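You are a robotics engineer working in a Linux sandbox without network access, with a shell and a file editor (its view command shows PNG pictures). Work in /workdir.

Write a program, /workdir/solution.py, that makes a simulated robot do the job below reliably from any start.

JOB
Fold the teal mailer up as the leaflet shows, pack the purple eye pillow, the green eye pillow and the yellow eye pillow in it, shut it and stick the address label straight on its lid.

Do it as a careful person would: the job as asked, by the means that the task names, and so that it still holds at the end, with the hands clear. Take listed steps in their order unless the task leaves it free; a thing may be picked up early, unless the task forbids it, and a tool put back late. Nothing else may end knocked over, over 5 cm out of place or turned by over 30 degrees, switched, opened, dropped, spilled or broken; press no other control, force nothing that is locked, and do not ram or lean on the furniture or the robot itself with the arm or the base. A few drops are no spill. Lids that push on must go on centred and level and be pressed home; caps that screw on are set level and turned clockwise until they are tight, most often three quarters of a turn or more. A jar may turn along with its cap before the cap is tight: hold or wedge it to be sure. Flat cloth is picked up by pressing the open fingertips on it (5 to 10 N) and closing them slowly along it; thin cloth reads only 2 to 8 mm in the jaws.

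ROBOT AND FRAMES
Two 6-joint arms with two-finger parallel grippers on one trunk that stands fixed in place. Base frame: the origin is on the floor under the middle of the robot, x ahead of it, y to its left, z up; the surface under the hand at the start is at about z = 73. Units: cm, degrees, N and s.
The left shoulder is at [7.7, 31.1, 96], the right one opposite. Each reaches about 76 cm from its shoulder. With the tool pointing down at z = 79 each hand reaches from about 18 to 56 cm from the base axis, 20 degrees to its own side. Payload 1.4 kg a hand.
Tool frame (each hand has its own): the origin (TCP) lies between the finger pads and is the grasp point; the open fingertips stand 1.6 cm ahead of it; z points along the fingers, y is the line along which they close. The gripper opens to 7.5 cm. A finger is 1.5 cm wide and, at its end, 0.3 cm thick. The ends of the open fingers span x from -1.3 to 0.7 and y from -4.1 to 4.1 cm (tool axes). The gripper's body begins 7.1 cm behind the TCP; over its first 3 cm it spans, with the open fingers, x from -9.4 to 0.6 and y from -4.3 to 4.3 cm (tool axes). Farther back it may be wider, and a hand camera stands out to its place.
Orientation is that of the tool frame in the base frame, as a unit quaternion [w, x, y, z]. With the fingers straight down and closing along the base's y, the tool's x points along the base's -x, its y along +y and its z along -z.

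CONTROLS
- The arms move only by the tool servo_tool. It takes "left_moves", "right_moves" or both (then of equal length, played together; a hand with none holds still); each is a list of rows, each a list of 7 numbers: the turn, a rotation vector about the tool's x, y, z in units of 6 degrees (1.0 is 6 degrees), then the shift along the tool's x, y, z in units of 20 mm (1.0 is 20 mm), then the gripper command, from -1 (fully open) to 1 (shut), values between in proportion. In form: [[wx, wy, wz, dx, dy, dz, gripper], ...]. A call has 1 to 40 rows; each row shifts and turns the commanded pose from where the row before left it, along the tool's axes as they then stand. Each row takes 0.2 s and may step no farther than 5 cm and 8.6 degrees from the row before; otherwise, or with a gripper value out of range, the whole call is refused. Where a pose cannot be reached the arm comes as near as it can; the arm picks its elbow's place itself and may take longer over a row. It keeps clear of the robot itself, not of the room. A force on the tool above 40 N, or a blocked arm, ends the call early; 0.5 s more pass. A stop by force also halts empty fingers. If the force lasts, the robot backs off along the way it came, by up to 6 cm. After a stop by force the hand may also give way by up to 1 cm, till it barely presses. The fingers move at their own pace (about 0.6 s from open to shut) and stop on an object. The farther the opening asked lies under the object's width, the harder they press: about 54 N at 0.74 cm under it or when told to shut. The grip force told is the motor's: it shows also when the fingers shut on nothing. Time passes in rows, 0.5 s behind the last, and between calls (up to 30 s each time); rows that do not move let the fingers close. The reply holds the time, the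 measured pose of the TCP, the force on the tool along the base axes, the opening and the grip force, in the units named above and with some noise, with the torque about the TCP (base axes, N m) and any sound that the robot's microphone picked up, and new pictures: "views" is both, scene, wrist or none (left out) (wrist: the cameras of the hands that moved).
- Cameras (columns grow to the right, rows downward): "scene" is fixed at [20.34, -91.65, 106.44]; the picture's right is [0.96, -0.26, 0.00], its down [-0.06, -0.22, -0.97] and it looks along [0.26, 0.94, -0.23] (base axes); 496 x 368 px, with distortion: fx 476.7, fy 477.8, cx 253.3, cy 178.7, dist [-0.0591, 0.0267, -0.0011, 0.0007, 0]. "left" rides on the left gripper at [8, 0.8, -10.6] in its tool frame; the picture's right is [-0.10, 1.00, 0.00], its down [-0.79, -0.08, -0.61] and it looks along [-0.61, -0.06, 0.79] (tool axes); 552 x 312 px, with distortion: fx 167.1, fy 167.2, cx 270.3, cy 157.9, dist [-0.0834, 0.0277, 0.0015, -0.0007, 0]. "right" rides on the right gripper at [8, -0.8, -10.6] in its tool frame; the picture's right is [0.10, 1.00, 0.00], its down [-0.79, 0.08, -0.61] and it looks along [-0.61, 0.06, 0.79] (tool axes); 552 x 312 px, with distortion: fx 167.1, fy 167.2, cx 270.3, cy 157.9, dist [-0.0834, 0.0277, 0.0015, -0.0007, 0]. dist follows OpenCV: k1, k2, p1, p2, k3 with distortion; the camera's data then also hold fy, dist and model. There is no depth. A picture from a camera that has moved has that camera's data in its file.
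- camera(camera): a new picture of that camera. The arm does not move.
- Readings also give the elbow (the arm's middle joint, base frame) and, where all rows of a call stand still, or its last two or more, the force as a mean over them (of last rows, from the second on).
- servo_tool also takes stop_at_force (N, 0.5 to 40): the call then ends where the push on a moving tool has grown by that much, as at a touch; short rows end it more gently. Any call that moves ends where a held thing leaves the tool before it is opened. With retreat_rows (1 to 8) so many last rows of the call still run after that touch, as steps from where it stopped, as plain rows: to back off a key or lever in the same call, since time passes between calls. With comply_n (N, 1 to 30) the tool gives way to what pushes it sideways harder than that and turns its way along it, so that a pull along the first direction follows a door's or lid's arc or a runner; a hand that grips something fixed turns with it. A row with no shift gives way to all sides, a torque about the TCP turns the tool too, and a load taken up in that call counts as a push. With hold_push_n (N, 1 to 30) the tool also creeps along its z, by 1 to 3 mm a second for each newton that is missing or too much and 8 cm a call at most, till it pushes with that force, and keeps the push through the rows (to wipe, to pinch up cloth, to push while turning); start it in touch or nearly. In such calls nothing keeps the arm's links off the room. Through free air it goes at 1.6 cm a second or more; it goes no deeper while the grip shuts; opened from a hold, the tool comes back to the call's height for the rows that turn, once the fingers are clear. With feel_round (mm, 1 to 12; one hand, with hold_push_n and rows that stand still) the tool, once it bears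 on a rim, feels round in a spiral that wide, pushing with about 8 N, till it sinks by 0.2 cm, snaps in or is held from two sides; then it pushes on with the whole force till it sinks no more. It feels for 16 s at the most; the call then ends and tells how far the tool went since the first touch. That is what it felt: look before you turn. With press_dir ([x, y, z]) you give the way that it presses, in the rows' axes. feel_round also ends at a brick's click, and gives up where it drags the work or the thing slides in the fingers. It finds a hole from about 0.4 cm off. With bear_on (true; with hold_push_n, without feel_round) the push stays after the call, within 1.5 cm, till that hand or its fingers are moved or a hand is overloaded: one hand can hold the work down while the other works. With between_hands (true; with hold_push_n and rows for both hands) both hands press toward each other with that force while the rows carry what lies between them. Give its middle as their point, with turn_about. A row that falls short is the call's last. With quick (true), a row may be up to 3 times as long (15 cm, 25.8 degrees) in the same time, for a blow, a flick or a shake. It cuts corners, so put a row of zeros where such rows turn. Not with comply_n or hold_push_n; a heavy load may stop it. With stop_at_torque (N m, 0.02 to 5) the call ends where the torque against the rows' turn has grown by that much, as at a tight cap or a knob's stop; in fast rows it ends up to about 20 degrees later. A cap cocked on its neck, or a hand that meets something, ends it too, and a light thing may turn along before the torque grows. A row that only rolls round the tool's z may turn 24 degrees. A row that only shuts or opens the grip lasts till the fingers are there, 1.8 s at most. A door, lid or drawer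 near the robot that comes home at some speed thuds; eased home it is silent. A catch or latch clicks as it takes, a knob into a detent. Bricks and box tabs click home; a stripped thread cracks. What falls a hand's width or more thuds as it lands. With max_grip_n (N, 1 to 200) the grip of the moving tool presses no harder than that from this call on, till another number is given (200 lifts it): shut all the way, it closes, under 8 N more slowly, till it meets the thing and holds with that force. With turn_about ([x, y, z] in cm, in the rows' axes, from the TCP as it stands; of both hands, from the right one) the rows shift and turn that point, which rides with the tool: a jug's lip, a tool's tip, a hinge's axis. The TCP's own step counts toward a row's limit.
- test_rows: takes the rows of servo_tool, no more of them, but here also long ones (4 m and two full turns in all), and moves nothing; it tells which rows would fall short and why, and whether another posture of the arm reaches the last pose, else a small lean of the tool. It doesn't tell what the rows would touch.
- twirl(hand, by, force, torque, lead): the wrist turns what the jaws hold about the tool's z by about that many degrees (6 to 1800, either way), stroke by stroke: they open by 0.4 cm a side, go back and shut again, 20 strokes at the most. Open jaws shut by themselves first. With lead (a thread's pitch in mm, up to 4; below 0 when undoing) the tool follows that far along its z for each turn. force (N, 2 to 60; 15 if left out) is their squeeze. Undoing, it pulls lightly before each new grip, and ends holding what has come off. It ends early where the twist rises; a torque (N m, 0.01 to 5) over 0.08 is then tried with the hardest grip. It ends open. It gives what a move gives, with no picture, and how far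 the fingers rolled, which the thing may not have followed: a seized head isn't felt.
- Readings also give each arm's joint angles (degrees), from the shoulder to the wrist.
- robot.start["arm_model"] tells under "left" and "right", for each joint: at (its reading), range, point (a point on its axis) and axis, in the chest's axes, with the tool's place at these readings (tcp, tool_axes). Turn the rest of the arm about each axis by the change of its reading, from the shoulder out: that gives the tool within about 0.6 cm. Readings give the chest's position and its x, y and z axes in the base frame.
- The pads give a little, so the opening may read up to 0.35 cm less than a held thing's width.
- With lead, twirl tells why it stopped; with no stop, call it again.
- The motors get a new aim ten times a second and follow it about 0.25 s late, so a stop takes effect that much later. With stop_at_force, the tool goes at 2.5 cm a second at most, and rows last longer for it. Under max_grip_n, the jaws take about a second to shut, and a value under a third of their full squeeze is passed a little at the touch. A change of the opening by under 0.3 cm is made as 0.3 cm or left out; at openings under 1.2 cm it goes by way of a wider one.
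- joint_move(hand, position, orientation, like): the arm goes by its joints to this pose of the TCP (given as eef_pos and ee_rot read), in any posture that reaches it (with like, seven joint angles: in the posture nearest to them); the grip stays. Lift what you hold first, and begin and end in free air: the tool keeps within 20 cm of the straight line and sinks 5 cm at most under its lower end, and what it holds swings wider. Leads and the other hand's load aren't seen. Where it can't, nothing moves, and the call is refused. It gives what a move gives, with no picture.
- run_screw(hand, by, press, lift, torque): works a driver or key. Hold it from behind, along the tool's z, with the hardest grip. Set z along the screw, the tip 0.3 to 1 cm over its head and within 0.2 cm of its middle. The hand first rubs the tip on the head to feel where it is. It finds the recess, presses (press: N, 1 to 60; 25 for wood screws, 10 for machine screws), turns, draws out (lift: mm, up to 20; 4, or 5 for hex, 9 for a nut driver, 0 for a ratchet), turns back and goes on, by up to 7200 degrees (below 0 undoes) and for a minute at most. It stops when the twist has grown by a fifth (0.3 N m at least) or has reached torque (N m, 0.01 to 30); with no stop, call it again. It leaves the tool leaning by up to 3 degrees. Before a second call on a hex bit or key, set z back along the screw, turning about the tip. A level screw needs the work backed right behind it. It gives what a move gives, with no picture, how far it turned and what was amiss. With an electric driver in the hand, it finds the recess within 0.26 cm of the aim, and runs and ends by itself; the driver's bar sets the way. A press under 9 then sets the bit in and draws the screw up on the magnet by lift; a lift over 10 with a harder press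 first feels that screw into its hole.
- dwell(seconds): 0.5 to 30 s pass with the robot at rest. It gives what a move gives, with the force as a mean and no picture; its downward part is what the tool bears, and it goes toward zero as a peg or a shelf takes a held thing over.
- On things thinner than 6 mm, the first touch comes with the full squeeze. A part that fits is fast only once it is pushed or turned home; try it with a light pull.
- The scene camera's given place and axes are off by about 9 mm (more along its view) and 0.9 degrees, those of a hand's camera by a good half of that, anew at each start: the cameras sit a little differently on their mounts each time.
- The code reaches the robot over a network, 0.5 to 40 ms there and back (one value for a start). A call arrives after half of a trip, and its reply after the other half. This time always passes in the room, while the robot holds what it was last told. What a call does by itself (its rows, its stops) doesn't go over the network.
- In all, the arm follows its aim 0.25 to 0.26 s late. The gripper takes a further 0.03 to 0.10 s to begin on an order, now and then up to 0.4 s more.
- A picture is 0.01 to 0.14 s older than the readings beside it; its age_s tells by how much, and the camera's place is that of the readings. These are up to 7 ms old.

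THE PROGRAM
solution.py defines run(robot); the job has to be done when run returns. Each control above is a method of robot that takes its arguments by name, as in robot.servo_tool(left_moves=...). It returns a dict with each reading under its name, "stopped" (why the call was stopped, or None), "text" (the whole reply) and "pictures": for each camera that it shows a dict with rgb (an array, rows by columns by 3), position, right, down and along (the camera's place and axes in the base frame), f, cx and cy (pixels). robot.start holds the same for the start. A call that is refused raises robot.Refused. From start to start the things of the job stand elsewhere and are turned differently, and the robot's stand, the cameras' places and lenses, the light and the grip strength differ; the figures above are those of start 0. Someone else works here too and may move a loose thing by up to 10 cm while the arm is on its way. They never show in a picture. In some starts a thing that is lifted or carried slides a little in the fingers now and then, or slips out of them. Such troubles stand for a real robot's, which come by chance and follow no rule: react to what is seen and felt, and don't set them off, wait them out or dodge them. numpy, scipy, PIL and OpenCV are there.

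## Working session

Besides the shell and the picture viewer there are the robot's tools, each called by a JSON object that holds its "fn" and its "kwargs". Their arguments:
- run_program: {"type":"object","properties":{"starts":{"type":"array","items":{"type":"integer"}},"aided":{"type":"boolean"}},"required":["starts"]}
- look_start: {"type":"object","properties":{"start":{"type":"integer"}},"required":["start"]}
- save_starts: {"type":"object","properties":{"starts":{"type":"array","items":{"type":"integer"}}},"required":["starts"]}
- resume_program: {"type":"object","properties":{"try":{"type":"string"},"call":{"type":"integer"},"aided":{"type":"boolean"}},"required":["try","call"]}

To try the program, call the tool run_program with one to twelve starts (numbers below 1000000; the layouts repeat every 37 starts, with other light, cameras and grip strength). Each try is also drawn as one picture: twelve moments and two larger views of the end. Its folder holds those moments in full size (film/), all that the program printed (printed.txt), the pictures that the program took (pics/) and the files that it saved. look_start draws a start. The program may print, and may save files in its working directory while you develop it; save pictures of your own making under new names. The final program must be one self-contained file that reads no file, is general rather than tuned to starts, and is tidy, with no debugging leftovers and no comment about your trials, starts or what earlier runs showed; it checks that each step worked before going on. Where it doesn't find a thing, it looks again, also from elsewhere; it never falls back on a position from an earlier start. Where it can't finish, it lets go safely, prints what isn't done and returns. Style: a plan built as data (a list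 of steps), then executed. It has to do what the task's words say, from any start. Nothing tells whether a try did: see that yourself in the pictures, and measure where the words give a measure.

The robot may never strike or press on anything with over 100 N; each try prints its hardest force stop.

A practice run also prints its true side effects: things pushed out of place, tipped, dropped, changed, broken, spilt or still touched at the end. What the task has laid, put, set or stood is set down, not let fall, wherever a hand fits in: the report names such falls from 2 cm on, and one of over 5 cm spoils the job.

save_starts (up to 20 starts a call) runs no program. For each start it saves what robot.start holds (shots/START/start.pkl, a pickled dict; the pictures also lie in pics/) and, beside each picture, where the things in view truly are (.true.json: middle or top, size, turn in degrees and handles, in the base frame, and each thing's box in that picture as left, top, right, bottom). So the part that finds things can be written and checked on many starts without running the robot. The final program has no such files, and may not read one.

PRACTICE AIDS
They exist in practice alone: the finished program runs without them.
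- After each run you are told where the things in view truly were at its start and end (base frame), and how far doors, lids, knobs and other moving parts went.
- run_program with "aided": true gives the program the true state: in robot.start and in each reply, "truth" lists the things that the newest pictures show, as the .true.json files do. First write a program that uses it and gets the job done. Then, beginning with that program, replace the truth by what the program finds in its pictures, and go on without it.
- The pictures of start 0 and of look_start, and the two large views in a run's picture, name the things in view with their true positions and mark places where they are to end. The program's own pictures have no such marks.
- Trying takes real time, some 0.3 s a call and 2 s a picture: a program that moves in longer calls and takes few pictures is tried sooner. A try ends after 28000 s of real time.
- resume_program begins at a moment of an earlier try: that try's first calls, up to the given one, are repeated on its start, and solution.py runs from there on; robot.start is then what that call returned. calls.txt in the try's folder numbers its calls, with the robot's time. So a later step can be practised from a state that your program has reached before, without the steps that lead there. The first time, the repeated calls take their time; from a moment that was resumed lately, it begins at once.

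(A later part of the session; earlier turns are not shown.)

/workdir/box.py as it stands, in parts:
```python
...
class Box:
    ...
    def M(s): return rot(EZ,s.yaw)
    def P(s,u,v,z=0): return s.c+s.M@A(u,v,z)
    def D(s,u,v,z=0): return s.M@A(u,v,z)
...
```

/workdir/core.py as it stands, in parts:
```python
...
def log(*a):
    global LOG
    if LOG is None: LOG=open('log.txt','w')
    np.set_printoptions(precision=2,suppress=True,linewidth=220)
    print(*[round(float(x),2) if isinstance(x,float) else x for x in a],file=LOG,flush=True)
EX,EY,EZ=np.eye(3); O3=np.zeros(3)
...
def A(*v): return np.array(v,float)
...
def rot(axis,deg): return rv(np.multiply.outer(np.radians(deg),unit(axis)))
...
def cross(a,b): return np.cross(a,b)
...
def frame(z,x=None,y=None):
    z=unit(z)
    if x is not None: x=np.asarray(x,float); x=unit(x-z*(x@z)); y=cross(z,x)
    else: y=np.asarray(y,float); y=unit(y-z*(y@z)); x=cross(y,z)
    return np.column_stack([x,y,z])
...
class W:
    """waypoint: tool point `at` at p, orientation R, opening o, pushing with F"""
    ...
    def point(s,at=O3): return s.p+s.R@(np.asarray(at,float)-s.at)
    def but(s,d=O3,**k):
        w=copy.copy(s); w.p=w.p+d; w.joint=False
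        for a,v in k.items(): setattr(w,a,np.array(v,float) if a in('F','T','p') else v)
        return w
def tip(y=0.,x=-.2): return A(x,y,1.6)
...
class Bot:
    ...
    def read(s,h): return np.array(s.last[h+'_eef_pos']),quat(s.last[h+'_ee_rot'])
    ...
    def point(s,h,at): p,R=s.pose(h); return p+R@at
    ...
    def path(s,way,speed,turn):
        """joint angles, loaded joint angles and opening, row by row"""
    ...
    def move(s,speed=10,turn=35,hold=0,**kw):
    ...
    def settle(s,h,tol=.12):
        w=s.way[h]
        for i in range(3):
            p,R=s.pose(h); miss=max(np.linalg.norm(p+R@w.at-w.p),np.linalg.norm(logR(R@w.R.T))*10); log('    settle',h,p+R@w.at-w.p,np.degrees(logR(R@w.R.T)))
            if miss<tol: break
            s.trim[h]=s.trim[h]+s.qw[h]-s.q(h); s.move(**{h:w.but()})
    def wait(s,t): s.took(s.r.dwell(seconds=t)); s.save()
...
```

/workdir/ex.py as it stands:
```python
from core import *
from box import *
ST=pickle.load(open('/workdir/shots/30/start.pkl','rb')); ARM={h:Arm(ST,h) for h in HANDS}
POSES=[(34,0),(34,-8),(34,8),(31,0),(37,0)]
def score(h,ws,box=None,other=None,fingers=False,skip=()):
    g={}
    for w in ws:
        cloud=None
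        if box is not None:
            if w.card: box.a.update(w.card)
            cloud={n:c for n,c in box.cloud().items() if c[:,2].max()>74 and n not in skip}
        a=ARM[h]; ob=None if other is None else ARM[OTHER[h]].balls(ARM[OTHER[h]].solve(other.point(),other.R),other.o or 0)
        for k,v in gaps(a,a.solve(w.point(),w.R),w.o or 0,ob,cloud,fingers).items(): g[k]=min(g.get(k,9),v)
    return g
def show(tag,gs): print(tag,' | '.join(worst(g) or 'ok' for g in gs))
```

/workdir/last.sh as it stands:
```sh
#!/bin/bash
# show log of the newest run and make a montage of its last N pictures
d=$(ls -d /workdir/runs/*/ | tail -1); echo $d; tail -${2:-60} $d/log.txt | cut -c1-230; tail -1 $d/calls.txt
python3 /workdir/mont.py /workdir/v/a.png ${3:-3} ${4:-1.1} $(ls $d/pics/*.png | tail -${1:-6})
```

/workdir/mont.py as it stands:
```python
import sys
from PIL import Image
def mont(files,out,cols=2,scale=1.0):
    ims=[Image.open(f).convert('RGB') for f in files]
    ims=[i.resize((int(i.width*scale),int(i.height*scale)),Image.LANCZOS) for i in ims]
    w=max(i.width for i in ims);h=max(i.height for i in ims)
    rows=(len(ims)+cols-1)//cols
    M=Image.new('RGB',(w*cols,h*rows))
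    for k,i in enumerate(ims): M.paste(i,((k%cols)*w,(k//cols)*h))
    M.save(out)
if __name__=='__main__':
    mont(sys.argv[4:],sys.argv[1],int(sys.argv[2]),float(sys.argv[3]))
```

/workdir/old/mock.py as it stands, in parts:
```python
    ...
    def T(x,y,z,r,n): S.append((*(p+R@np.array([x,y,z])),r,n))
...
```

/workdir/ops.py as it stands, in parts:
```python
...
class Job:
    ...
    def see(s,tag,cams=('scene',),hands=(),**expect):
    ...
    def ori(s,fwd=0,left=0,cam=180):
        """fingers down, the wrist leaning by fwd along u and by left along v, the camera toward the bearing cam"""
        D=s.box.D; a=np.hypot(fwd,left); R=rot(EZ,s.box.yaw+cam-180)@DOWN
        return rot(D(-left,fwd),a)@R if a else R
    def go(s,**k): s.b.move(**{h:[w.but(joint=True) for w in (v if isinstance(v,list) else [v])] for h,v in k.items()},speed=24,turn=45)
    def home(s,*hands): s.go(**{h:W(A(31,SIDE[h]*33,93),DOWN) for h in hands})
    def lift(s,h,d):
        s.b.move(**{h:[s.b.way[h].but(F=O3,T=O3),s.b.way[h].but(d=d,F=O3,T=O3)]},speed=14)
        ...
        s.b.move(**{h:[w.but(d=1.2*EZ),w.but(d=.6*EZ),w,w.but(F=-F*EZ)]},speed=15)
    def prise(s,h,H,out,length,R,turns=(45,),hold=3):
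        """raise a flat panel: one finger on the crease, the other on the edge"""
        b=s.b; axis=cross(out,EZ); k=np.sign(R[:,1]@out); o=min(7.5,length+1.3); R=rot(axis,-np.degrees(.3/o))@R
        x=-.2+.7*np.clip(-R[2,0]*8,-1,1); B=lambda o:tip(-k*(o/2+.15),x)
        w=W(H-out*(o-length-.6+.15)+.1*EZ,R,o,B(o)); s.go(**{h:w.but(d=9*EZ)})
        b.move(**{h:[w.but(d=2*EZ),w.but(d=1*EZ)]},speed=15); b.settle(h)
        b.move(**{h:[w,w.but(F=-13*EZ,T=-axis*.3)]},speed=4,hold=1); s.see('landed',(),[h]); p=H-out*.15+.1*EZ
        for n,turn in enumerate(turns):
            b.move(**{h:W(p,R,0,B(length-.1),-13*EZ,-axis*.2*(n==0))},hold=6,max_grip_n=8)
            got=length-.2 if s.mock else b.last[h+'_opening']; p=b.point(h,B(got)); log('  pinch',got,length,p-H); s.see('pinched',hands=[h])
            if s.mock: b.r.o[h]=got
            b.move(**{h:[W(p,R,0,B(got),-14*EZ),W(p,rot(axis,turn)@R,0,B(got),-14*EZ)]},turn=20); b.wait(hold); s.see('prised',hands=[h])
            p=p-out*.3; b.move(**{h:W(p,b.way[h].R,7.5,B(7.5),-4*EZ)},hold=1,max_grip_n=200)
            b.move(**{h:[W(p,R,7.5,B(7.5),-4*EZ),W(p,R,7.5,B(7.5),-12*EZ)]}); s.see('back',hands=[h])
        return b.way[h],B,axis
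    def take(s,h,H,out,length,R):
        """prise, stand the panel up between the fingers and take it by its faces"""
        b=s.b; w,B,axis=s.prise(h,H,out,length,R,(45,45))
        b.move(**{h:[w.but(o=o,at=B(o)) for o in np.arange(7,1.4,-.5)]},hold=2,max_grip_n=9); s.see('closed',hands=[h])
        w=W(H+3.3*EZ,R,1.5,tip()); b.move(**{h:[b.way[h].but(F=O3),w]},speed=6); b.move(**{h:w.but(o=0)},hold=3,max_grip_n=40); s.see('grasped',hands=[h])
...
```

```bash
cd /workdir; ./last.sh 6 90 3 1
```

```text
/workdir/runs/026_start30/
    settle right [-0.08  0.17 -0.04] [0.26 0.22 0.01]
    settle right [-0.08  0.05 -0.09] [ 0.26  0.34 -0.11]
    settle right [-0.02 -0.1  -0.11] [-0.08 -0.03  0.1 ]
[landed] t=8.6 n=0 None None None 
     right err [ 0.13 -0.39  0.01] [-2.4 -1.  -0.1] push [ -0.2   1.9 -13.6] o 7.5 0.2 q [ 15.  33. 118.  20.  94.   9.]
  pinch 6.19 6.37 [0.1  0.01 0.07]
[pinched] t=10.6 n=1 [36.6, -0.8, 73.2] -87.0 0 
     right err [ 0.1  -0.1  -0.03] [-0.7 -0.8 -0.2] push [ -0.2   0.9 -12.5] o 6.19 7.9 q [ 14.  34. 118.  19.  93.   9.]
[prised] t=17.7 n=2 [36.6, -1.4, 73.1] -87.0 0 
     right err [ 0.29  1.62 -2.  ] [ 4.2 -1.9 -1.9] push [ 0.1 -0.2 -6.2] o 0.0 38.9 q [ 35.  54.  91.  51. 130.  35.]
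[back] t=21.3 n=3 [36.6, -0.9, 73.2] -88.0 0 
     right err [ 0.03 -0.66  0.06] [-3.6 -0.8  0.4] push [  0.    0.5 -11.2] o 7.45 0.0 q [ 14.  33. 118.  20.  95.   8.]
  pinch 4.78 6.37 [ 0.08 -0.78  0.08]
[pinched] t=23.3 n=4 [36.6, -1.3, 73.2] -87.0 0 
     right err [-0.03 -0.35  0.01] [-1.9 -0.3  0.2] push [  0.1   0.3 -11.3] o 4.78 0.3 q [ 15.  34. 118.  20.  94.   9.]
[prised] t=29.9 n=5 [36.5, -1.9, 73.2] -87.0 0 
     right err [ 0.12  0.97 -1.64] [ 3.4 -1.5 -1.5] push [ 0.   0.7 -7.1] o 0.0 40.3 q [ 34.  53.  93.  50. 130.  34.]
[back] t=33.6 n=6 [36.6, -1.6, 73.2] -87.0 0 
     right err [-0.03 -0.6   0.13] [-4.2 -1.1  0.8] push [  0.2   0.4 -11.9] o 7.45 0.1 q [ 13.  33. 119.  20.  96.   7.]
[closed] t=36.9 n=7 [36.5, -2.0, 73.2] -87.0 0 
     right err [-0.12 -1.48  0.  ] [-3.7 -0.1 -0.3] push [ -0.2   2.1 -11.9] o 2.16 0.1 q [ 17.  34. 117.  22.  96.  11.]
[grasped] t=40.4 n=8 [36.5, -2.0, 73.2] -87.0 0 
     right err [ 0.27 -0.08  0.49] [-0.7 -0.8 -0. ] push [0.  0.1 0.3] o 0.0 43.2 q [ 21.  29. 115.  28.  96.  15.]
[moved] t=41.7 n=9 [36.5, -2.0, 73.2] -87.0 0 
     right err [ 0.15 -0.05  0.23] [-0.2 -0.8  0.1] push [-0.1 -0.1  0.8] o 0.0 42.9 q [ 25.  26. 119.  27.  96.  23.]
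[free] t=44.2 n=10 [36.5, -2.0, 73.2] -87.0 0 
    settle right [-0.02  0.01  0.  ] [0.14 0.1  0.23]
[landed] t=52.4 n=10 None None None 
     right err [-0.38 -0.07 -0.03] [-0.3  0.9  0.4] push [  2.    0.1 -15.6] o 7.47 0.1 q [ 50.  27. 130.  14.  86. -46.]
  pinch 6.14 6.47 [-0.49 -0.06 -0.  ]
[pinched] t=54.5 n=11 [36.3, -2.0, 73.2] -87.0 0 
     right err [-0.53 -0.06 -0.1 ] [-0.1  1.1  0.5] push [  1.9  -0.  -15.1] o 6.14 5.6 q [ 50.  27. 130.  14.  86. -46.]
[prised] t=61.2 n=12 [36.3, -2.0, 73.1] -87.0 0 fw=43
     right err [ 0.21 -0.13  0.  ] [ 0.  -0.7  0.8] push [ -0.4   0.2 -14.4] o 5.68 6.0 q [ 36.  58.  80.  74.  62. -66.]
[back] t=65.0 n=13 [36.4, -2.0, 73.2] -87.0 0 fw=19
     right err [-0.21  0.08  0.11] [0.1 0.8 0.1] push [  0.5  -0.1 -12.5] o 7.45 0.0 q [ 51.  27. 131.  13.  86. -45.]
[front] t=71.7 n=14 [36.4, -2.0, 73.2] -87.0 0 
    settle left [-0.05 -0.14  0.1 ] [-0.12 -0.07  0.08]
    settle left [-0.1  -0.01 -0.06] [-0.13  0.04  0.08]
[landed] t=77.8 n=14 None None None 
     left err [-0.44  0.18 -0.33] [ 0.9  0.6 -0.4] push [  1.   -1.2 -14.3] o 6.58 0.1 q [21. 56. 77. 21. 99. 26.]
  pinch 5.61 5.34 [-0.45 -0.16 -0.24]
[pinched] t=79.8 n=15 [36.4, -1.9, 73.2] -87.0 0 
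     left err [-0.47  0.18 -0.34] [ 0.8  0.7 -0.1] push [  0.9  -0.8 -14.1] o 5.61 4.7 q [21. 56. 77. 21. 99. 26.]
   UNREACHABLE left 1 [55.92  8.6  72.76] [ 32.87  88.12  13.76  72.43 132.43  29.69]
53 79.8 s camera
```

```bash
cd /workdir; head -14 runs/026_start30/calls.txt; cat > solution.py <<'E'
import sys; sys.path.insert(0,'/workdir')
from ops import *
def run(robot):
    j=Job(robot); b=j.b; D=j.box.D; P=j.box.P; h='right'; w=b.way[h]; axis=cross(D(0,-1),EZ); R=w.R
    j.see('0',[h],[h]); b.wait(2); j.see('w',[h],[h]); p=b.point(h,w.at)
    b.move(right=W(p,R,0,w.at,-14*EZ),hold=2); j.see('no T',[h],[h])
    for a in(1.5,3,5,8): b.move(right=W(p,rot(axis,a)@R,0,w.at,-14*EZ)); j.see(str(a),[h],[h])
E
```

```text
1 1.9 s servo_tool
2 3.3 s servo_tool
3 4.6 s servo_tool
4 5.3 s servo_tool
5 6.0 s servo_tool
6 6.7 s servo_tool
7 8.6 s servo_tool
8 10.6 s servo_tool
9 10.6 s camera
10 14.2 s servo_tool
11 17.7 s dwell
12 17.7 s camera
13 19.0 s servo_tool
14 21.3 s servo_tool
```

{"fn": "resume_program", "kwargs": {"try": "026_start30", "call": 8, "aided": true}}

```text
start 30: the program ran to its end; ended at 18 s after 13 calls; force stops 0; side effects: order box right inner is still touched; picture: runs/027_start30/film.png
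truly, at the start (base frame, cm): teal mailer middle [36.7, -0.6, 73.1], turned -88.0 degrees; eye pillow middle [27.8, 32.5, 73.9], turned 168.0 degrees; teal mailer inside top [37.1, -0.6, 73.3], turned -88.0 degrees; eye pillow middle [40.8, 34.3, 73.9], turned -74.0 degrees; eye pillow middle [60.6, 27.5, 73.9], turned 162.0 degrees; address label middle [46.6, -32.0, 80.5], turned -115.0 degrees; foam insert middle [36.7, 53.5, 75.3], turned -89.0 degrees; teal mailer front wall middle [26.8, -1.0, 73.1], turned to 0.0 degrees (shut 90.0, open 0.0); teal mailer right front ear middle [27.5, -14.5, 73.1], turned to -0.0 degrees (shut 90.0, open 0.0); gift tray middle [36.7, 72.0, 75.1], turned -90.0 degrees; teal mailer right outer wall middle [37.3, -14.7, 73.1], turned to 0.0 degrees (shut 90.0, open 0.0); teal mailer left front ear middle [26.3, 12.4, 73.1], turned to -0.0 degrees (shut 90.0, open 0.0); teal mailer right wall top middle [37.4, -18.3, 73.1], turned to 0.0 degrees (shut 90.0, open 0.0); teal mailer left outer wall middle [36.1, 13.5, 73.1], turned to 0.0 degrees (shut 90.0, open 0.0); teal mailer back wall middle [46.6, -0.2, 73.1], turned to -0.0 degrees (shut 90.0, open 0.0); teal mailer right inner wall middle [37.6, -21.8, 73.1], turned to 0.0 degrees (shut 90.0, open 0.0)
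truly, at the end (base frame, cm): teal mailer middle [36.6, -1.1, 73.2], turned -87.0 degrees; eye pillow middle [27.8, 32.5, 73.9], turned 168.0 degrees; teal mailer inside top [37.0, -1.1, 73.3], turned -87.0 degrees; eye pillow middle [40.8, 34.3, 73.9], turned -74.0 degrees; eye pillow middle [60.6, 27.5, 73.9], turned 162.0 degrees; address label middle [46.6, -32.0, 80.5], turned -115.0 degrees; teal mailer right inner wall middle [37.6, -22.3, 73.2], turned to 1.3 degrees (shut 90.0, open 0.0); teal mailer right wall top middle [37.5, -18.8, 73.1], turned to -0.4 degrees (shut 90.0, open 0.0); teal mailer right outer wall middle [37.3, -15.2, 73.1], turned to -0.0 degrees (shut 90.0, open 0.0); teal mailer right back ear middle [47.0, -14.1, 73.2], turned to 0.0 degrees (shut 90.0, open 0.0); teal mailer right front ear middle [27.5, -15.1, 73.2], turned to -0.0 degrees (shut 90.0, open 0.0); label feeder middle [50.0, -33.6, 76.7], turned -115.0 degrees; teal mailer right lid wing middle [57.0, -12.3, 73.2], turned to 0.0 degrees (shut 90.0, open 0.0); teal mailer back wall middle [46.5, -0.7, 73.2], turned to -0.0 degrees (shut 90.0, open 0.0); teal mailer front wall middle [26.8, -1.6, 73.2], turned to 0.0 degrees (shut 90.0, open 0.0); teal mailer left inner wall middle [35.6, 20.1, 73.2], turned to 0.0 degrees (shut 90.0, open 0.0)
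truly, parts that move: teal mailer front wall turns from 90 (shut) to 0 (open) degrees: 0 at the start, 0 to 0 on the way, 0 at the end; teal mailer right front ear turns from 90 (shut) to 0 (open) degrees: -0 at the start, -0 to -0 on the way, -0 at the end; teal mailer right outer wall turns from 90 (shut) to 0 (open) degrees: 0 at the start, 0 to 0 on the way, -0 at the end; teal mailer left front ear turns from 90 (shut) to 0 (open) degrees: -0 at the start, -0 to -0 on the way, -0 at the end; teal mailer right wall top turns from 90 (shut) to 0 (open) degrees: 0 at the start, -0.4 to 0 on the way, -0.4 at the end; teal mailer left outer wall turns from 90 (shut) to 0 (open) degrees: 0 at the start, 0 to 0 on the way, 0 at the end; teal mailer back wall turns from 90 (shut) to 0 (open) degrees: -0 at the start, -0 to -0 on the way, -0 at the end; teal mailer right inner wall turns from 90 (shut) to 0 (open) degrees: 0 at the start, 0 to 4.3 on the way, 1.3 at the end
```

```bash
cd /workdir; d=$(ls -d runs/*/ | tail -1); cat $d/log.txt; python3 - <<E
import cv2,glob,numpy as np
f=sorted(glob.glob('$d/pics/*right.png'))[-7:]
ims=[cv2.imread(x) for x in f]; print(len(f))
t=[cv2.resize(i[130:200,175:365],None,fx=4,fy=4,interpolation=cv2.INTER_CUBIC) for i in ims]
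t+= [t[0]*0]*(8-len(t))
cv2.imwrite('v/a.png',np.vstack([np.hstack(t[i*2:i*2+2]) for i in range(4)]))
E
```

```text
resumed True
[0] t=10.6 n=1 [36.6, -0.8, 73.2] -87.0 0 
     right err [ 0.07 -0.09  0.  ] [-0.7 -0.8 -0.2] push [ -0.1   1.  -12.7] o 6.19 8.5 q [ 14.  33. 119.  19.  93.   9.]
[w] t=13.1 n=2 [36.6, -0.8, 73.2] -87.0 0 
     right err [ 0.07 -0.09  0.  ] [-0.7 -0.8 -0.2] push [ -0.1   1.  -12.7] o 6.19 7.7 q [ 14.  33. 119.  19.  93.   9.]
[no T] t=14.2 n=3 [36.6, -0.8, 73.2] -87.0 0 
     right err [ 0.04 -0.14 -0.06] [-0.8 -0.3 -0.3] push [ -0.   -0.1 -13.1] o 6.19 7.7 q [ 14.  34. 118.  20.  93.   9.]
[1.5] t=14.9 n=4 [36.6, -0.8, 73.2] -87.0 0 
     right err [-0.01  0.01 -0.04] [ 0.1 -0.1 -0.1] push [  0.   -0.5 -12.6] o 6.19 7.7 q [ 15.  34. 118.  20.  93.   9.]
[3] t=15.7 n=5 [36.6, -0.8, 73.2] -87.0 0 riw=3
     right err [-0.01  0.02 -0.04] [-0.1  0.1 -0. ] push [  0.   -0.5 -12.6] o 6.19 6.6 q [ 16.  34. 117.  21.  95.  10.]
[5] t=16.4 n=6 [36.6, -0.8, 73.2] -87.0 0 riw=4
     right err [ 0.    0.05 -0.04] [ 0.2 -0.2 -0.1] push [  0.   -0.5 -12.5] o 6.16 7.0 q [ 17.  34. 117.  22.  97.  11.]
[8] t=17.7 n=7 [36.6, -1.1, 73.2] -87.0 0 riw=1
     right err [ 0.05  0.32 -0.11] [ 0.5  0.  -0.3] push [ -0.   -0.9 -11.7] o 4.55 0.1 q [ 18.  35. 115.  24. 100.  13.]
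7
```

View /workdir/v/a.png

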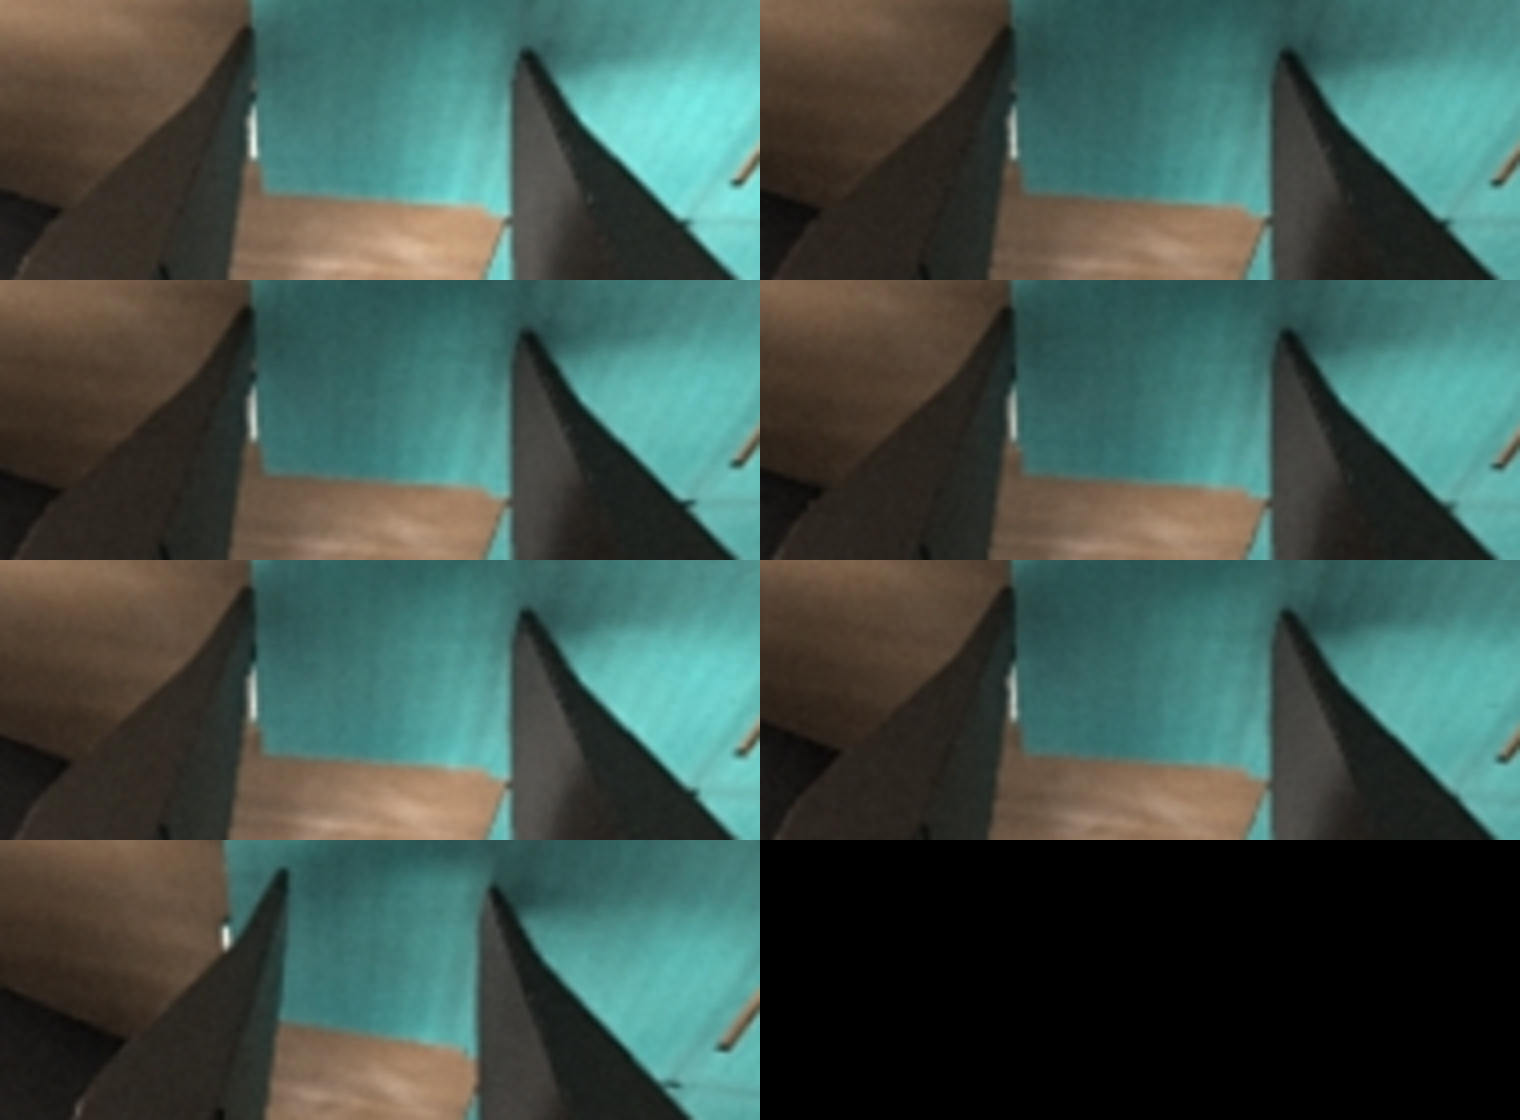

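```bash
cd /workdir; cat > solution.py <<'E'
import sys; sys.path.insert(0,'/workdir')
from ops import *
def trial(j,h,name,Hf,out,length,R,grip=8,inset=0,lean=0,FA=.3,top=14):
    b=j.b; H=j.box.P(*Hf); out=j.box.D(*out); axis=cross(out,EZ); k=np.sign(R[:,1]@out); o=min(7.5,length+1.3); R=rot(axis,-np.degrees(.3/o)-lean)@R
    x=-.2+.7*np.clip(-R[2,0]*8,-1,1); B=lambda o:tip(-k*(o/2+.15),x)
    w=W(H-out*(o-length-.6+.15)+.1*EZ,R,o,B(o))
    if np.linalg.norm(b.way[h].p-w.p)>8: j.go(**{h:w.but(d=6*EZ)})
    b.move(**{h:[w.but(d=1*EZ)]},speed=15,hold=2,max_grip_n=200); b.settle(h,.2)
    b.move(**{h:[w,w.but(F=-13*EZ,T=-axis*FA)]},speed=4,hold=1); p=H-out*(.15+inset)+.1*EZ
    b.move(**{h:W(p,R,0,B(length-.1+inset),-13*EZ,-axis*FA)},hold=9,max_grip_n=grip)
    got=b.last[h+'_opening'] or 6; p=b.point(h,B(got)); res=[got,b.last[h+'_grip_force']]
    for a in(5,top): b.move(**{h:W(p,rot(axis,a)@R,0,B(got),-14*EZ)},turn=20); res.append(b.last[h+'_opening'])
    b.move(**{h:b.way[h].but(o=7.5,F=O3)},hold=1,max_grip_n=200); j.lift(h,2*EZ)
    log('RESULT',name,h,'k',k,'grip',grip,'inset',inset,'lean',lean,'FA',FA,res); j.see('',[h])
def run(robot):
    j=Job(robot); j.home('left','right')
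    for t in(0,15,25,-10): trial(j,'right',f'innerR tilt {t}',(0,-17.9),(0,-1),6.37,j.ori(-t))
    for g in(4,14): trial(j,'right','innerR tilt 8',(0,-17.9),(0,-1),6.37,j.ori(-8),grip=g)
    trial(j,'right','innerR tilt 8',(0,-17.9),(0,-1),6.37,j.ori(-8),inset=.6,FA=.55); j.lift('right',6*EZ); j.home('right')
    for t in(0,8,25,-10): trial(j,'left',f'innerL tilt {t}',(0,17.9),(0,1),6.37,j.ori(-t))
    j.lift('left',6*EZ)
    for t in(0,15): trial(j,'left',f'front tilt {t}',(-6.65,6),(-1,0),6.47,j.ori(0,t,90))
E
python3 mock.py 30
```

```text
dry run: 98 calls 148 s
```

{"fn": "run_program", "kwargs": {"starts": [30], "aided": true}}

```text
start 30: the program ran to its end; ended at 165 s after 124 calls; force stops 1, the hardest at 40 N; side effects: none; picture: runs/028_start30/film.png
truly, at the start (base frame, cm): teal mailer middle [36.7, -0.6, 73.1], turned -88.0 degrees; eye pillow middle [27.8, 32.5, 73.9], turned 168.0 degrees; teal mailer inside top [37.1, -0.6, 73.3], turned -88.0 degrees; eye pillow middle [40.8, 34.3, 73.9], turned -74.0 degrees; eye pillow middle [60.6, 27.5, 73.9], turned 162.0 degrees; address label middle [46.6, -32.0, 80.5], turned -115.0 degrees; foam insert middle [36.7, 53.5, 75.3], turned -89.0 degrees; teal mailer front wall middle [26.8, -1.0, 73.1], turned to 0.0 degrees (shut 90.0, open 0.0); teal mailer right front ear middle [27.5, -14.5, 73.1], turned to -0.0 degrees (shut 90.0, open 0.0); gift tray middle [36.7, 72.0, 75.1], turned -90.0 degrees; teal mailer right outer wall middle [37.3, -14.7, 73.1], turned to 0.0 degrees (shut 90.0, open 0.0); teal mailer left front ear middle [26.3, 12.4, 73.1], turned to -0.0 degrees (shut 90.0, open 0.0); teal mailer right wall top middle [37.4, -18.3, 73.1], turned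 to 0.0 degrees (shut 90.0, open 0.0); teal mailer left outer wall middle [36.1, 13.5, 73.1], turned to 0.0 degrees (shut 90.0, open 0.0); teal mailer back wall middle [46.6, -0.2, 73.1], turned to -0.0 degrees (shut 90.0, open 0.0); teal mailer right inner wall middle [37.6, -21.8, 73.1], turned to 0.0 degrees (shut 90.0, open 0.0)
truly, at the end (base frame, cm): teal mailer middle [36.4, 2.8, 73.2], turned -89.0 degrees; eye pillow middle [27.8, 32.5, 73.9], turned 168.0 degrees; teal mailer inside top [36.8, 2.8, 73.3], turned -89.0 degrees; eye pillow middle [40.8, 34.3, 73.9], turned -74.0 degrees; eye pillow middle [60.6, 27.5, 73.9], turned 162.0 degrees; address label middle [46.2, -34.7, 80.5], turned -82.0 degrees; teal mailer front wall middle [26.6, 2.5, 73.2], turned to 0.0 degrees (shut 90.0, open 0.0); teal mailer left front ear middle [26.4, 16.0, 73.2], turned to 0.1 degrees (shut 90.0, open 0.0); teal mailer left outer wall middle [36.1, 16.9, 73.2], turned to 0.1 degrees (shut 90.0, open 0.0); teal mailer left wall top middle [36.0, 20.4, 73.2], turned to -0.4 degrees (shut 90.0, open 0.0); teal mailer left inner wall middle [36.0, 24.0, 73.2], turned to 0.5 degrees (shut 90.0, open 0.0); teal mailer right front ear middle [27.0, -10.9, 73.2], turned to 0.1 degrees (shut 90.0, open 0.0); teal mailer back wall middle [46.4, 3.0, 73.2], turned to -0.0 degrees (shut 90.0, open 0.0); teal mailer left back ear middle [45.9, 16.5, 73.2], turned to 0.1 degrees (shut 90.0, open 0.0); teal mailer right outer wall middle [36.8, -11.3, 73.2], turned to 0.1 degrees (shut 90.0, open 0.0); label feeder middle [50.0, -33.7, 76.7], turned -114.0 degrees
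truly, parts that move: teal mailer front wall turns from 90 (shut) to 0 (open) degrees: 0 at the start, 0 to 14 on the way, 0 at the end; teal mailer right front ear turns from 90 (shut) to 0 (open) degrees: -0 at the start, -0 to 0.1 on the way, 0.1 at the end; teal mailer right outer wall turns from 90 (shut) to 0 (open) degrees: 0 at the start, -0.1 to 0.1 on the way, 0.1 at the end; teal mailer left front ear turns from 90 (shut) to 0 (open) degrees: -0 at the start, -0 to 0.1 on the way, 0.1 at the end; teal mailer right wall top turns from 90 (shut) to 0 (open) degrees: 0 at the start, -0.3 to 6 on the way, 0.3 at the end; teal mailer left outer wall turns from 90 (shut) to 0 (open) degrees: 0 at the start, -0.1 to 0.1 on the way, 0.1 at the end; teal mailer back wall turns from 90 (shut) to 0 (open) degrees: -0 at the start, -0 to -0 on the way, -0 at the end; teal mailer right inner wall turns from 90 (shut) to 0 (open) degrees: 0 at the start, -0.3 to 12.8 on the way, -0.2 at the end
```

```bash
cd /workdir; d=$(ls -d runs/*/ | tail -1); grep -v settle $d/log.txt
```

```text
   !! stopped in row 3 (right hand): the force on the tool passed its limit at 40 N (the readings are from after the stop); the commanded pose is now the measured one
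RESULT innerR tilt 0 right k -1.0 grip 8 inset 0 lean 0 FA 0.3 [3.75, 2.0, 2.3, 0.92]
[] t=16.1 n=1 [37.1, 2.4, 73.2] -89.0 0 
RESULT innerR tilt 15 right k -1.0 grip 8 inset 0 lean 0 FA 0.3 [6.51, 9.6, 6.46, 6.44]
[] t=29.5 n=2 [37.0, 2.3, 73.2] -89.0 0 
RESULT innerR tilt 25 right k -1.0 grip 8 inset 0 lean 0 FA 0.3 [6.58, 5.7, 6.58, 6.28]
[] t=41.4 n=3 [37.0, 2.1, 73.2] -89.0 0 
RESULT innerR tilt -10 right k -1.0 grip 8 inset 0 lean 0 FA 0.3 [6.55, 5.3, 6.55, 6.28]
[] t=53.6 n=4 [37.0, 2.0, 73.2] -89.0 0 
RESULT innerR tilt 8 right k -1.0 grip 4 inset 0 lean 0 FA 0.3 [6.6, 4.7, 6.58, 6.55]
[] t=64.7 n=5 [37.0, 1.8, 73.2] -89.0 0 
RESULT innerR tilt 8 right k -1.0 grip 14 inset 0 lean 0 FA 0.3 [6.51, 9.5, 6.51, 6.05]
[] t=75.0 n=6 [37.0, 1.8, 73.2] -89.0 0 
RESULT innerR tilt 8 right k -1.0 grip 8 inset 0.6 lean 0 FA 0.55 [6.69, 5.4, 6.37, 6.37]
[] t=85.8 n=7 [37.0, 1.7, 73.2] -89.0 0 
RESULT innerL tilt 0 left k 1.0 grip 8 inset 0 lean 0 FA 0.3 [6.55, 6.4, 6.53, 6.51]
[] t=100.6 n=8 [36.9, 2.0, 73.2] -89.0 0 
RESULT innerL tilt 8 left k 1.0 grip 8 inset 0 lean 0 FA 0.3 [6.51, 6.5, 6.49, 6.46]
[] t=111.2 n=9 [36.9, 2.3, 73.2] -89.0 0 
RESULT innerL tilt 25 left k 1.0 grip 8 inset 0 lean 0 FA 0.3 [6.49, 5.3, 6.46, 6.21]
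[] t=122.6 n=10 [36.8, 2.7, 73.2] -89.0 0 
RESULT innerL tilt -10 left k 1.0 grip 8 inset 0 lean 0 FA 0.3 [6.12, 4.9, 6.12, 5.89]
[] t=134.3 n=11 [36.8, 2.8, 73.2] -89.0 0 
RESULT front tilt 0 left k -1.0 grip 8 inset 0 lean 0 FA 0.3 [6.44, 5.4, 6.42, 4.42]
[] t=152.9 n=12 [36.6, 2.8, 73.2] -89.0 0 
RESULT front tilt 15 left k -1.0 grip 8 inset 0 lean 0 FA 0.3 [6.39, 8.5, 6.37, 6.35]
[] t=165.3 n=13 [36.4, 2.8, 73.2] -89.0 0 
```

```bash
cd /workdir; cat > /tmp/e.py <<'E'
import sys; sys.path.insert(0,'/workdir')
from ex import *
POSES=[(33,0),(33,-8),(33,8),(31,0),(35,0),(35,-5)]
for tilt in(25,35,45):
   for ang in((0,),(25,),(35,),(45,)):
    gs=[]
    for c in POSES:
        b=Box(c,0); R=frame(-EZ-np.tan(np.radians(tilt))*b.D(-1,0),x=b.D(-1,0)); axis=cross(b.D(0,1),EZ)
        gs.append(score('left',[W(b.P(19.6,9.7,.2),rot(axis,a)@R,5.2,tip(-2.7)) for a in ang]))
    show(f'tilt {tilt} a {ang}',gs)
E
python3 /tmp/e.py
python3 - <<'E'
s=open('ops.py').read()
i=s.index("    def prise"); j=s.index("    def take")
s=s[:i]+'''    def prise(s,h,Hf,outf,length,R0,turns=(45,),hold=3):
        """raise a flat panel: one finger on the crease, the other on the edge"""
        b=s.b; o=min(7.5,length+1.3); x=-.2+.7*np.clip(-R0[2,0]*8,-1,1); R0=s.box.M.T@R0
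        for attempt in range(3):
            H=s.box.P(*Hf); out=s.box.D(*outf); axis=cross(out,EZ); R=rot(axis,-np.degrees(.3/o))@s.box.M@R0; k=np.sign(R[:,1]@out); B=lambda o:tip(-k*(o/2+.15),x)
            w=W(H-out*(o-length-.6+.15)+.1*EZ,R,o,B(o))
            if not attempt: s.go(**{h:w.but(d=12*EZ)})
            b.move(**{h:[w.but(d=2*EZ),w.but(d=1*EZ)]},speed=15); b.settle(h,.2)
            b.move(**{h:[w,w.but(F=-13*EZ,T=-axis*.3)]},speed=4,hold=1); p=H-out*.15+.1*EZ
            for n,turn in enumerate(turns):
                b.move(**{h:W(p,R,0,B(length-.1),-13*EZ,-axis*.3*(n==0))},hold=8,max_grip_n=8)
                got=length-.2 if s.mock else b.last[h+'_opening']; p=b.point(h,B(got)); log('  pinch',got,length,p-H)
                if got<length-1.5: break
                if s.mock: b.r.o[h]=got
                b.move(**{h:W(p,rot(axis,14)@R,0,B(got),-14*EZ)},turn=20)
                if not s.mock and b.last[h+'_opening']<got-.8: log('  slipped'); break
                b.move(**{h:W(p,rot(axis,turn)@R,0,B(got),-14*EZ)},turn=20); b.wait(hold); s.see('prised',hands=[h])
                if not s.mock and b.last[h+'_opening']<got-1.5: log('  slipped'); break
                p=p-out*.3; b.move(**{h:W(p,b.way[h].R,7.5,B(7.5),-4*EZ)},hold=1,max_grip_n=200)
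                b.move(**{h:[W(p,R,7.5,B(7.5),-4*EZ),W(p,R,7.5,B(7.5),-12*EZ)]}); s.see('back',hands=[h])
            else: return b.way[h],B,axis
            b.move(**{h:b.way[h].but(d=2*EZ,F=O3,T=O3)}); b.move(**{h:w.but(d=4*EZ)},max_grip_n=200); s.see('again')
        raise RuntimeError('no prise')
'''+s[j:]
s=s.replace("def take(s,h,H,out,length,R):","def take(s,h,Hf,out,length,R):").replace("w,B,axis=s.prise(h,H,out,length,R,(45,45))","w,B,axis=s.prise(h,Hf,out,length,R,(45,45)); H=s.box.P(*Hf)")
open('ops.py','w').write(s)
E
cat > solution.py <<'E'
import sys; sys.path.insert(0,'/workdir')
from ops import *
def run(robot):
    j=Job(robot); j.home('left','right'); b=j.b; D=j.box.D; P=j.box.P
    j.take('right',(0,-17.9),(0,-1),6.37,j.ori(-15))
    w=b.way['right']; c=j.box.c.copy(); r=rot(EZ,-j.box.yaw); t=A(34,0,73)
    b.move(right=w.but(p=t+r@(w.p-c)+.3*EZ,R=r@w.R),speed=5); j.box.c[:]=t; j.box.yaw=0; j.see('moved',hands=['right'])
    b.move(right=b.way['right'].but(o=4),hold=1,max_grip_n=200); j.lift('right',9*EZ); j.see('free')
    j.prise('right',(-6.65,-6),(-1,0),6.47,j.ori(0,-15,-90)); j.lift('right',10*EZ); j.home('right'); j.see('front')
    j.prise('left',(19.6,9.7),(0,1),5.34,j.ori(-35),(36,)); j.lift('left',8*EZ); j.see('wing')
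E
python3 mock.py 30
```

```text
tilt 25 a (0,) ok | ok | ok | ok | ok | ok
tilt 25 a (25,) ok | q3=-2.5 | ok | ok | ok | ok
tilt 25 a (35,) ok | q3=-5.1 | ok | ok | ok | q3=-5.1
tilt 25 a (45,) q3=-1.4 | q3=-5.1 | ok | ok | q3=-5.1 | q3=-5.1
tilt 35 a (0,) ok | ok | ok | ok | ok | ok
tilt 35 a (25,) ok | ok | ok | ok | ok | ok
tilt 35 a (35,) ok | ok | ok | ok | ok | ok
tilt 35 a (45,) ok | q3=-5.1 | ok | ok | ok | q3=-5.1
tilt 45 a (0,) ok | ok | ok | ok | ok | ok
tilt 45 a (25,) ok | ok | ok | ok | ok | ok
tilt 45 a (35,) ok | ok | ok | ok | ok | ok
tilt 45 a (45,) ok | ok | ok | ok | ok | ok
free right [28. -6. 75.]  shelf:finger=-1.0
prised right [28. -6. 73.]  shelf:finger=-1.2
back right [28. -6. 83.]  shelf:finger=-1.1
dry run: 39 calls 83 s
```

{"fn": "run_program", "kwargs": {"starts": [30], "aided": true}}

```text
start 30: the program ran to its end; ended at 93 s after 57 calls; force stops 0; side effects: none; picture: runs/029_start30/film.png
truly, at the start (base frame, cm): teal mailer middle [36.7, -0.6, 73.1], turned -88.0 degrees; eye pillow middle [27.8, 32.5, 73.9], turned 168.0 degrees; teal mailer inside top [37.1, -0.6, 73.3], turned -88.0 degrees; eye pillow middle [40.8, 34.3, 73.9], turned -74.0 degrees; eye pillow middle [60.6, 27.5, 73.9], turned 162.0 degrees; address label middle [46.6, -32.0, 80.5], turned -115.0 degrees; foam insert middle [36.7, 53.5, 75.3], turned -89.0 degrees; teal mailer front wall middle [26.8, -1.0, 73.1], turned to 0.0 degrees (shut 90.0, open 0.0); teal mailer right front ear middle [27.5, -14.5, 73.1], turned to -0.0 degrees (shut 90.0, open 0.0); gift tray middle [36.7, 72.0, 75.1], turned -90.0 degrees; teal mailer right outer wall middle [37.3, -14.7, 73.1], turned to 0.0 degrees (shut 90.0, open 0.0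); teal mailer left front ear middle [26.3, 12.4, 73.1], turned to -0.0 degrees (shut 90.0, open 0.0); teal mailer right wall top middle [37.4, -18.3, 73.1], turned to 0.0 degrees (shut 90.0, open 0.0); teal mailer left outer wall middle [36.1, 13.5, 73.1], turned to 0.0 degrees (shut 90.0, open 0.0); teal mailer back wall middle [46.6, -0.2, 73.1], turned to -0.0 degrees (shut 90.0, open 0.0); teal mailer right inner wall middle [37.6, -21.8, 73.1], turned to 0.0 degrees (shut 90.0, open 0.0)
truly, at the end (base frame, cm): teal mailer middle [36.0, 0.2, 73.2], turned -93.0 degrees; eye pillow middle [27.8, 32.5, 73.9], turned 168.0 degrees; teal mailer inside top [36.4, 0.1, 73.3], turned -93.0 degrees; eye pillow middle [40.8, 34.3, 73.9], turned -74.0 degrees; eye pillow middle [60.6, 27.5, 73.9], turned 162.0 degrees; address label middle [46.6, -32.0, 80.5], turned -115.0 degrees; teal mailer left lid wing middle [56.3, 11.4, 73.7], turned to 11.9 degrees (shut 90.0, open 0.0); teal mailer left back ear middle [46.4, 13.2, 73.2], turned to 0.2 degrees (shut 90.0, open 0.0); teal mailer lid middle [55.7, -0.7, 73.1], turned to 0.1 degrees (shut 90.0, open 0.0); teal mailer back wall middle [46.0, -0.3, 73.2], turned to -0.1 degrees (shut 90.0, open 0.0); teal mailer tuck flap middle [65.0, -1.1, 73.2], turned to 0.2 degrees (shut 90.0, open 0.0); teal mailer left outer wall middle [36.7, 14.2, 73.2], turned to 0.0 degrees (shut 90.0, open 0.0); teal mailer left wall top middle [36.8, 17.8, 73.2], turned to 0.0 degrees (shut 90.0, open 0.0); teal mailer left inner wall middle [37.0, 21.3, 73.2], turned to 0.0 degrees (shut 90.0, open 0.0); teal mailer right inner wall middle [35.1, -20.3, 75.2], turned to 38.8 degrees (shut 90.0, open 0.0); label feeder middle [50.0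, -33.6, 76.7], turned -115.0 degrees
truly, parts that move: teal mailer front wall turns from 90 (shut) to 0 (open) degrees: 0 at the start, 0 to 44.8 on the way, 19.7 at the end; teal mailer right front ear turns from 90 (shut) to 0 (open) degrees: -0 at the start, -0 to 0.1 on the way, 0.1 at the end; teal mailer right outer wall turns from 90 (shut) to 0 (open) degrees: 0 at the start, -0.1 to 0.7 on the way, 0.4 at the end; teal mailer left front ear turns from 90 (shut) to 0 (open) degrees: -0 at the start, -0 to 0.1 on the way, 0.1 at the end; teal mailer right wall top turns from 90 (shut) to 0 (open) degrees: 0 at the start, -1.7 to 5.2 on the way, 1.1 at the end; teal mailer left outer wall turns from 90 (shut) to 0 (open) degrees: 0 at the start, 0 to 0 on the way, 0 at the end; teal mailer back wall turns from 90 (shut) to 0 (open) degrees: -0 at the start, -0.2 to -0 on the way, -0.1 at the end; teal mailer right inner wall turns from 90 (shut) to 0 (open) degrees: 0 at the start, 0 to 78.6 on the way, 38.8 at the end
```

```bash
cd /workdir; d=$(ls -d runs/*/ | tail -1); grep -v settle $d/log.txt; tail -1 $d/calls.txt
```

```text
  pinch 6.37 6.37 [-0.09  0.31  0.08]
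[prised] t=16.0 n=1 [36.7, -0.6, 73.2] -88.0 0 riw=43 rwt=3
     right err [-0.02  0.06 -0.11] [ 0.1  0.  -0.3] push [ -0.    0.1 -13.7] o 5.63 9.8 q [ 37.  48. 100.  46. 136.  31.]
[back] t=19.6 n=2 [36.7, -0.6, 73.2] -88.0 0 riw=17 rwt=-1
     right err [ 0.04 -0.52  0.05] [-1.2 -0.  -0.3] push [  0.    0.9 -12.6] o 7.5 0.1 q [ 14.  29. 127.   9.  94.   9.]
  pinch 5.52 6.37 [-0.06 -0.3   0.21]
[prised] t=29.0 n=3 [36.7, -0.7, 73.2] -88.0 0 riw=59
     right err [0.01 0.35 0.17] [ 0.8 -0.2 -0.6] push [  0.5  -1.  -15.4] o 5.22 5.6 q [ 37.  47. 100.  45. 135.  31.]
[back] t=32.9 n=4 [36.7, -0.6, 73.2] -88.0 0 riw=29
     right err [-0.06  0.16 -0.1 ] [ 0.2 -0.2  0.2] push [-0.3 -0.8 -9.7] o 7.5 0.1 q [ 14.  29. 127.   8.  93.   8.]
[closed] t=36.2 n=5 [36.7, -0.9, 73.2] -87.0 0 riw=34
     right err [-0.06 -1.74 -0.04] [-3.5  0.3 -0.5] push [ -0.1   3.  -14.1] o 5.29 9.0 q [ 18.  30. 125.  12.  97.  12.]
   !! stopped in row 5 (right hand): the held thing left the tool; the commanded pose is now the measured one
[grasped] t=39.7 n=6 [36.4, 2.7, 73.2] -88.0 0 riw=63 rwt=3
     right err [0.53 1.17 1.2 ] [ 2.6 -0.7  0.2] push [ 1.7 -1.4 -6.1] o 0.76 31.9 q [ 22.  23. 122.  19.  95.  17.]
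[moved] t=41.8 n=7 [36.4, -0.6, 73.2] -91.0 0 riw=79 rwt=5
     right err [2.4  2.12 1.49] [ 5.6 -4.7 -0.6] push [-0.2 -3.2 -5.5] o 0.23 34.3 q [ 19.  16. 132.  11.  94.  17.]
[free] t=44.6 n=8 [36.3, 0.2, 73.2] -93.0 0 riw=39 rwt=1
  pinch 6.3 6.47 [-0.24 -0.25  0.03]
[prised] t=62.4 n=9 [36.1, 0.2, 73.1] -93.0 0 fw=45 riw=39 rwt=1
     right err [-0.05 -0.07  0.09] [0.1 0.2 0.2] push [ -0.1   0.1 -14.5] o 5.29 6.1 q [ 36.  55.  84.  66.  54. -57.]
[back] t=66.4 n=10 [36.1, 0.2, 73.2] -93.0 0 fw=20 riw=39 rwt=1
     right err [-0.48  0.13  0.08] [0.4 0.9 0.1] push [  1.   -0.1 -13. ] o 7.5 0.0 q [ 54.  27. 131.   8.  84. -36.]
[front] t=72.9 n=11 [36.1, 0.2, 73.2] -93.0 0 riw=39 rwt=1
  pinch 4.99 5.34 [-0.52  0.3  -0.25]
[prised] t=87.5 n=12 [36.0, 0.1, 73.2] -93.0 0 llwg=35 riw=39
     left err [ 0.11 -0.4   0.17] [-1.1 -0.  -0.2] push [  0.2   0.3 -14.6] o 4.95 6.6 q [ 34.  62.  70.  24. 133.  15.]
[back] t=91.0 n=13 [36.0, 0.2, 73.2] -93.0 0 llwg=11 riw=39
     left err [0.17 0.11 0.05] [ 1.1 -0.3 -0. ] push [ -0.8   0.3 -10.9] o 7.47 0.1 q [ 21.  49.  95.  -1. 100.  19.]
[wing] t=92.8 n=14 [36.0, 0.2, 73.2] -93.0 0 llwg=12 riw=39
57 92.8 s camera
```

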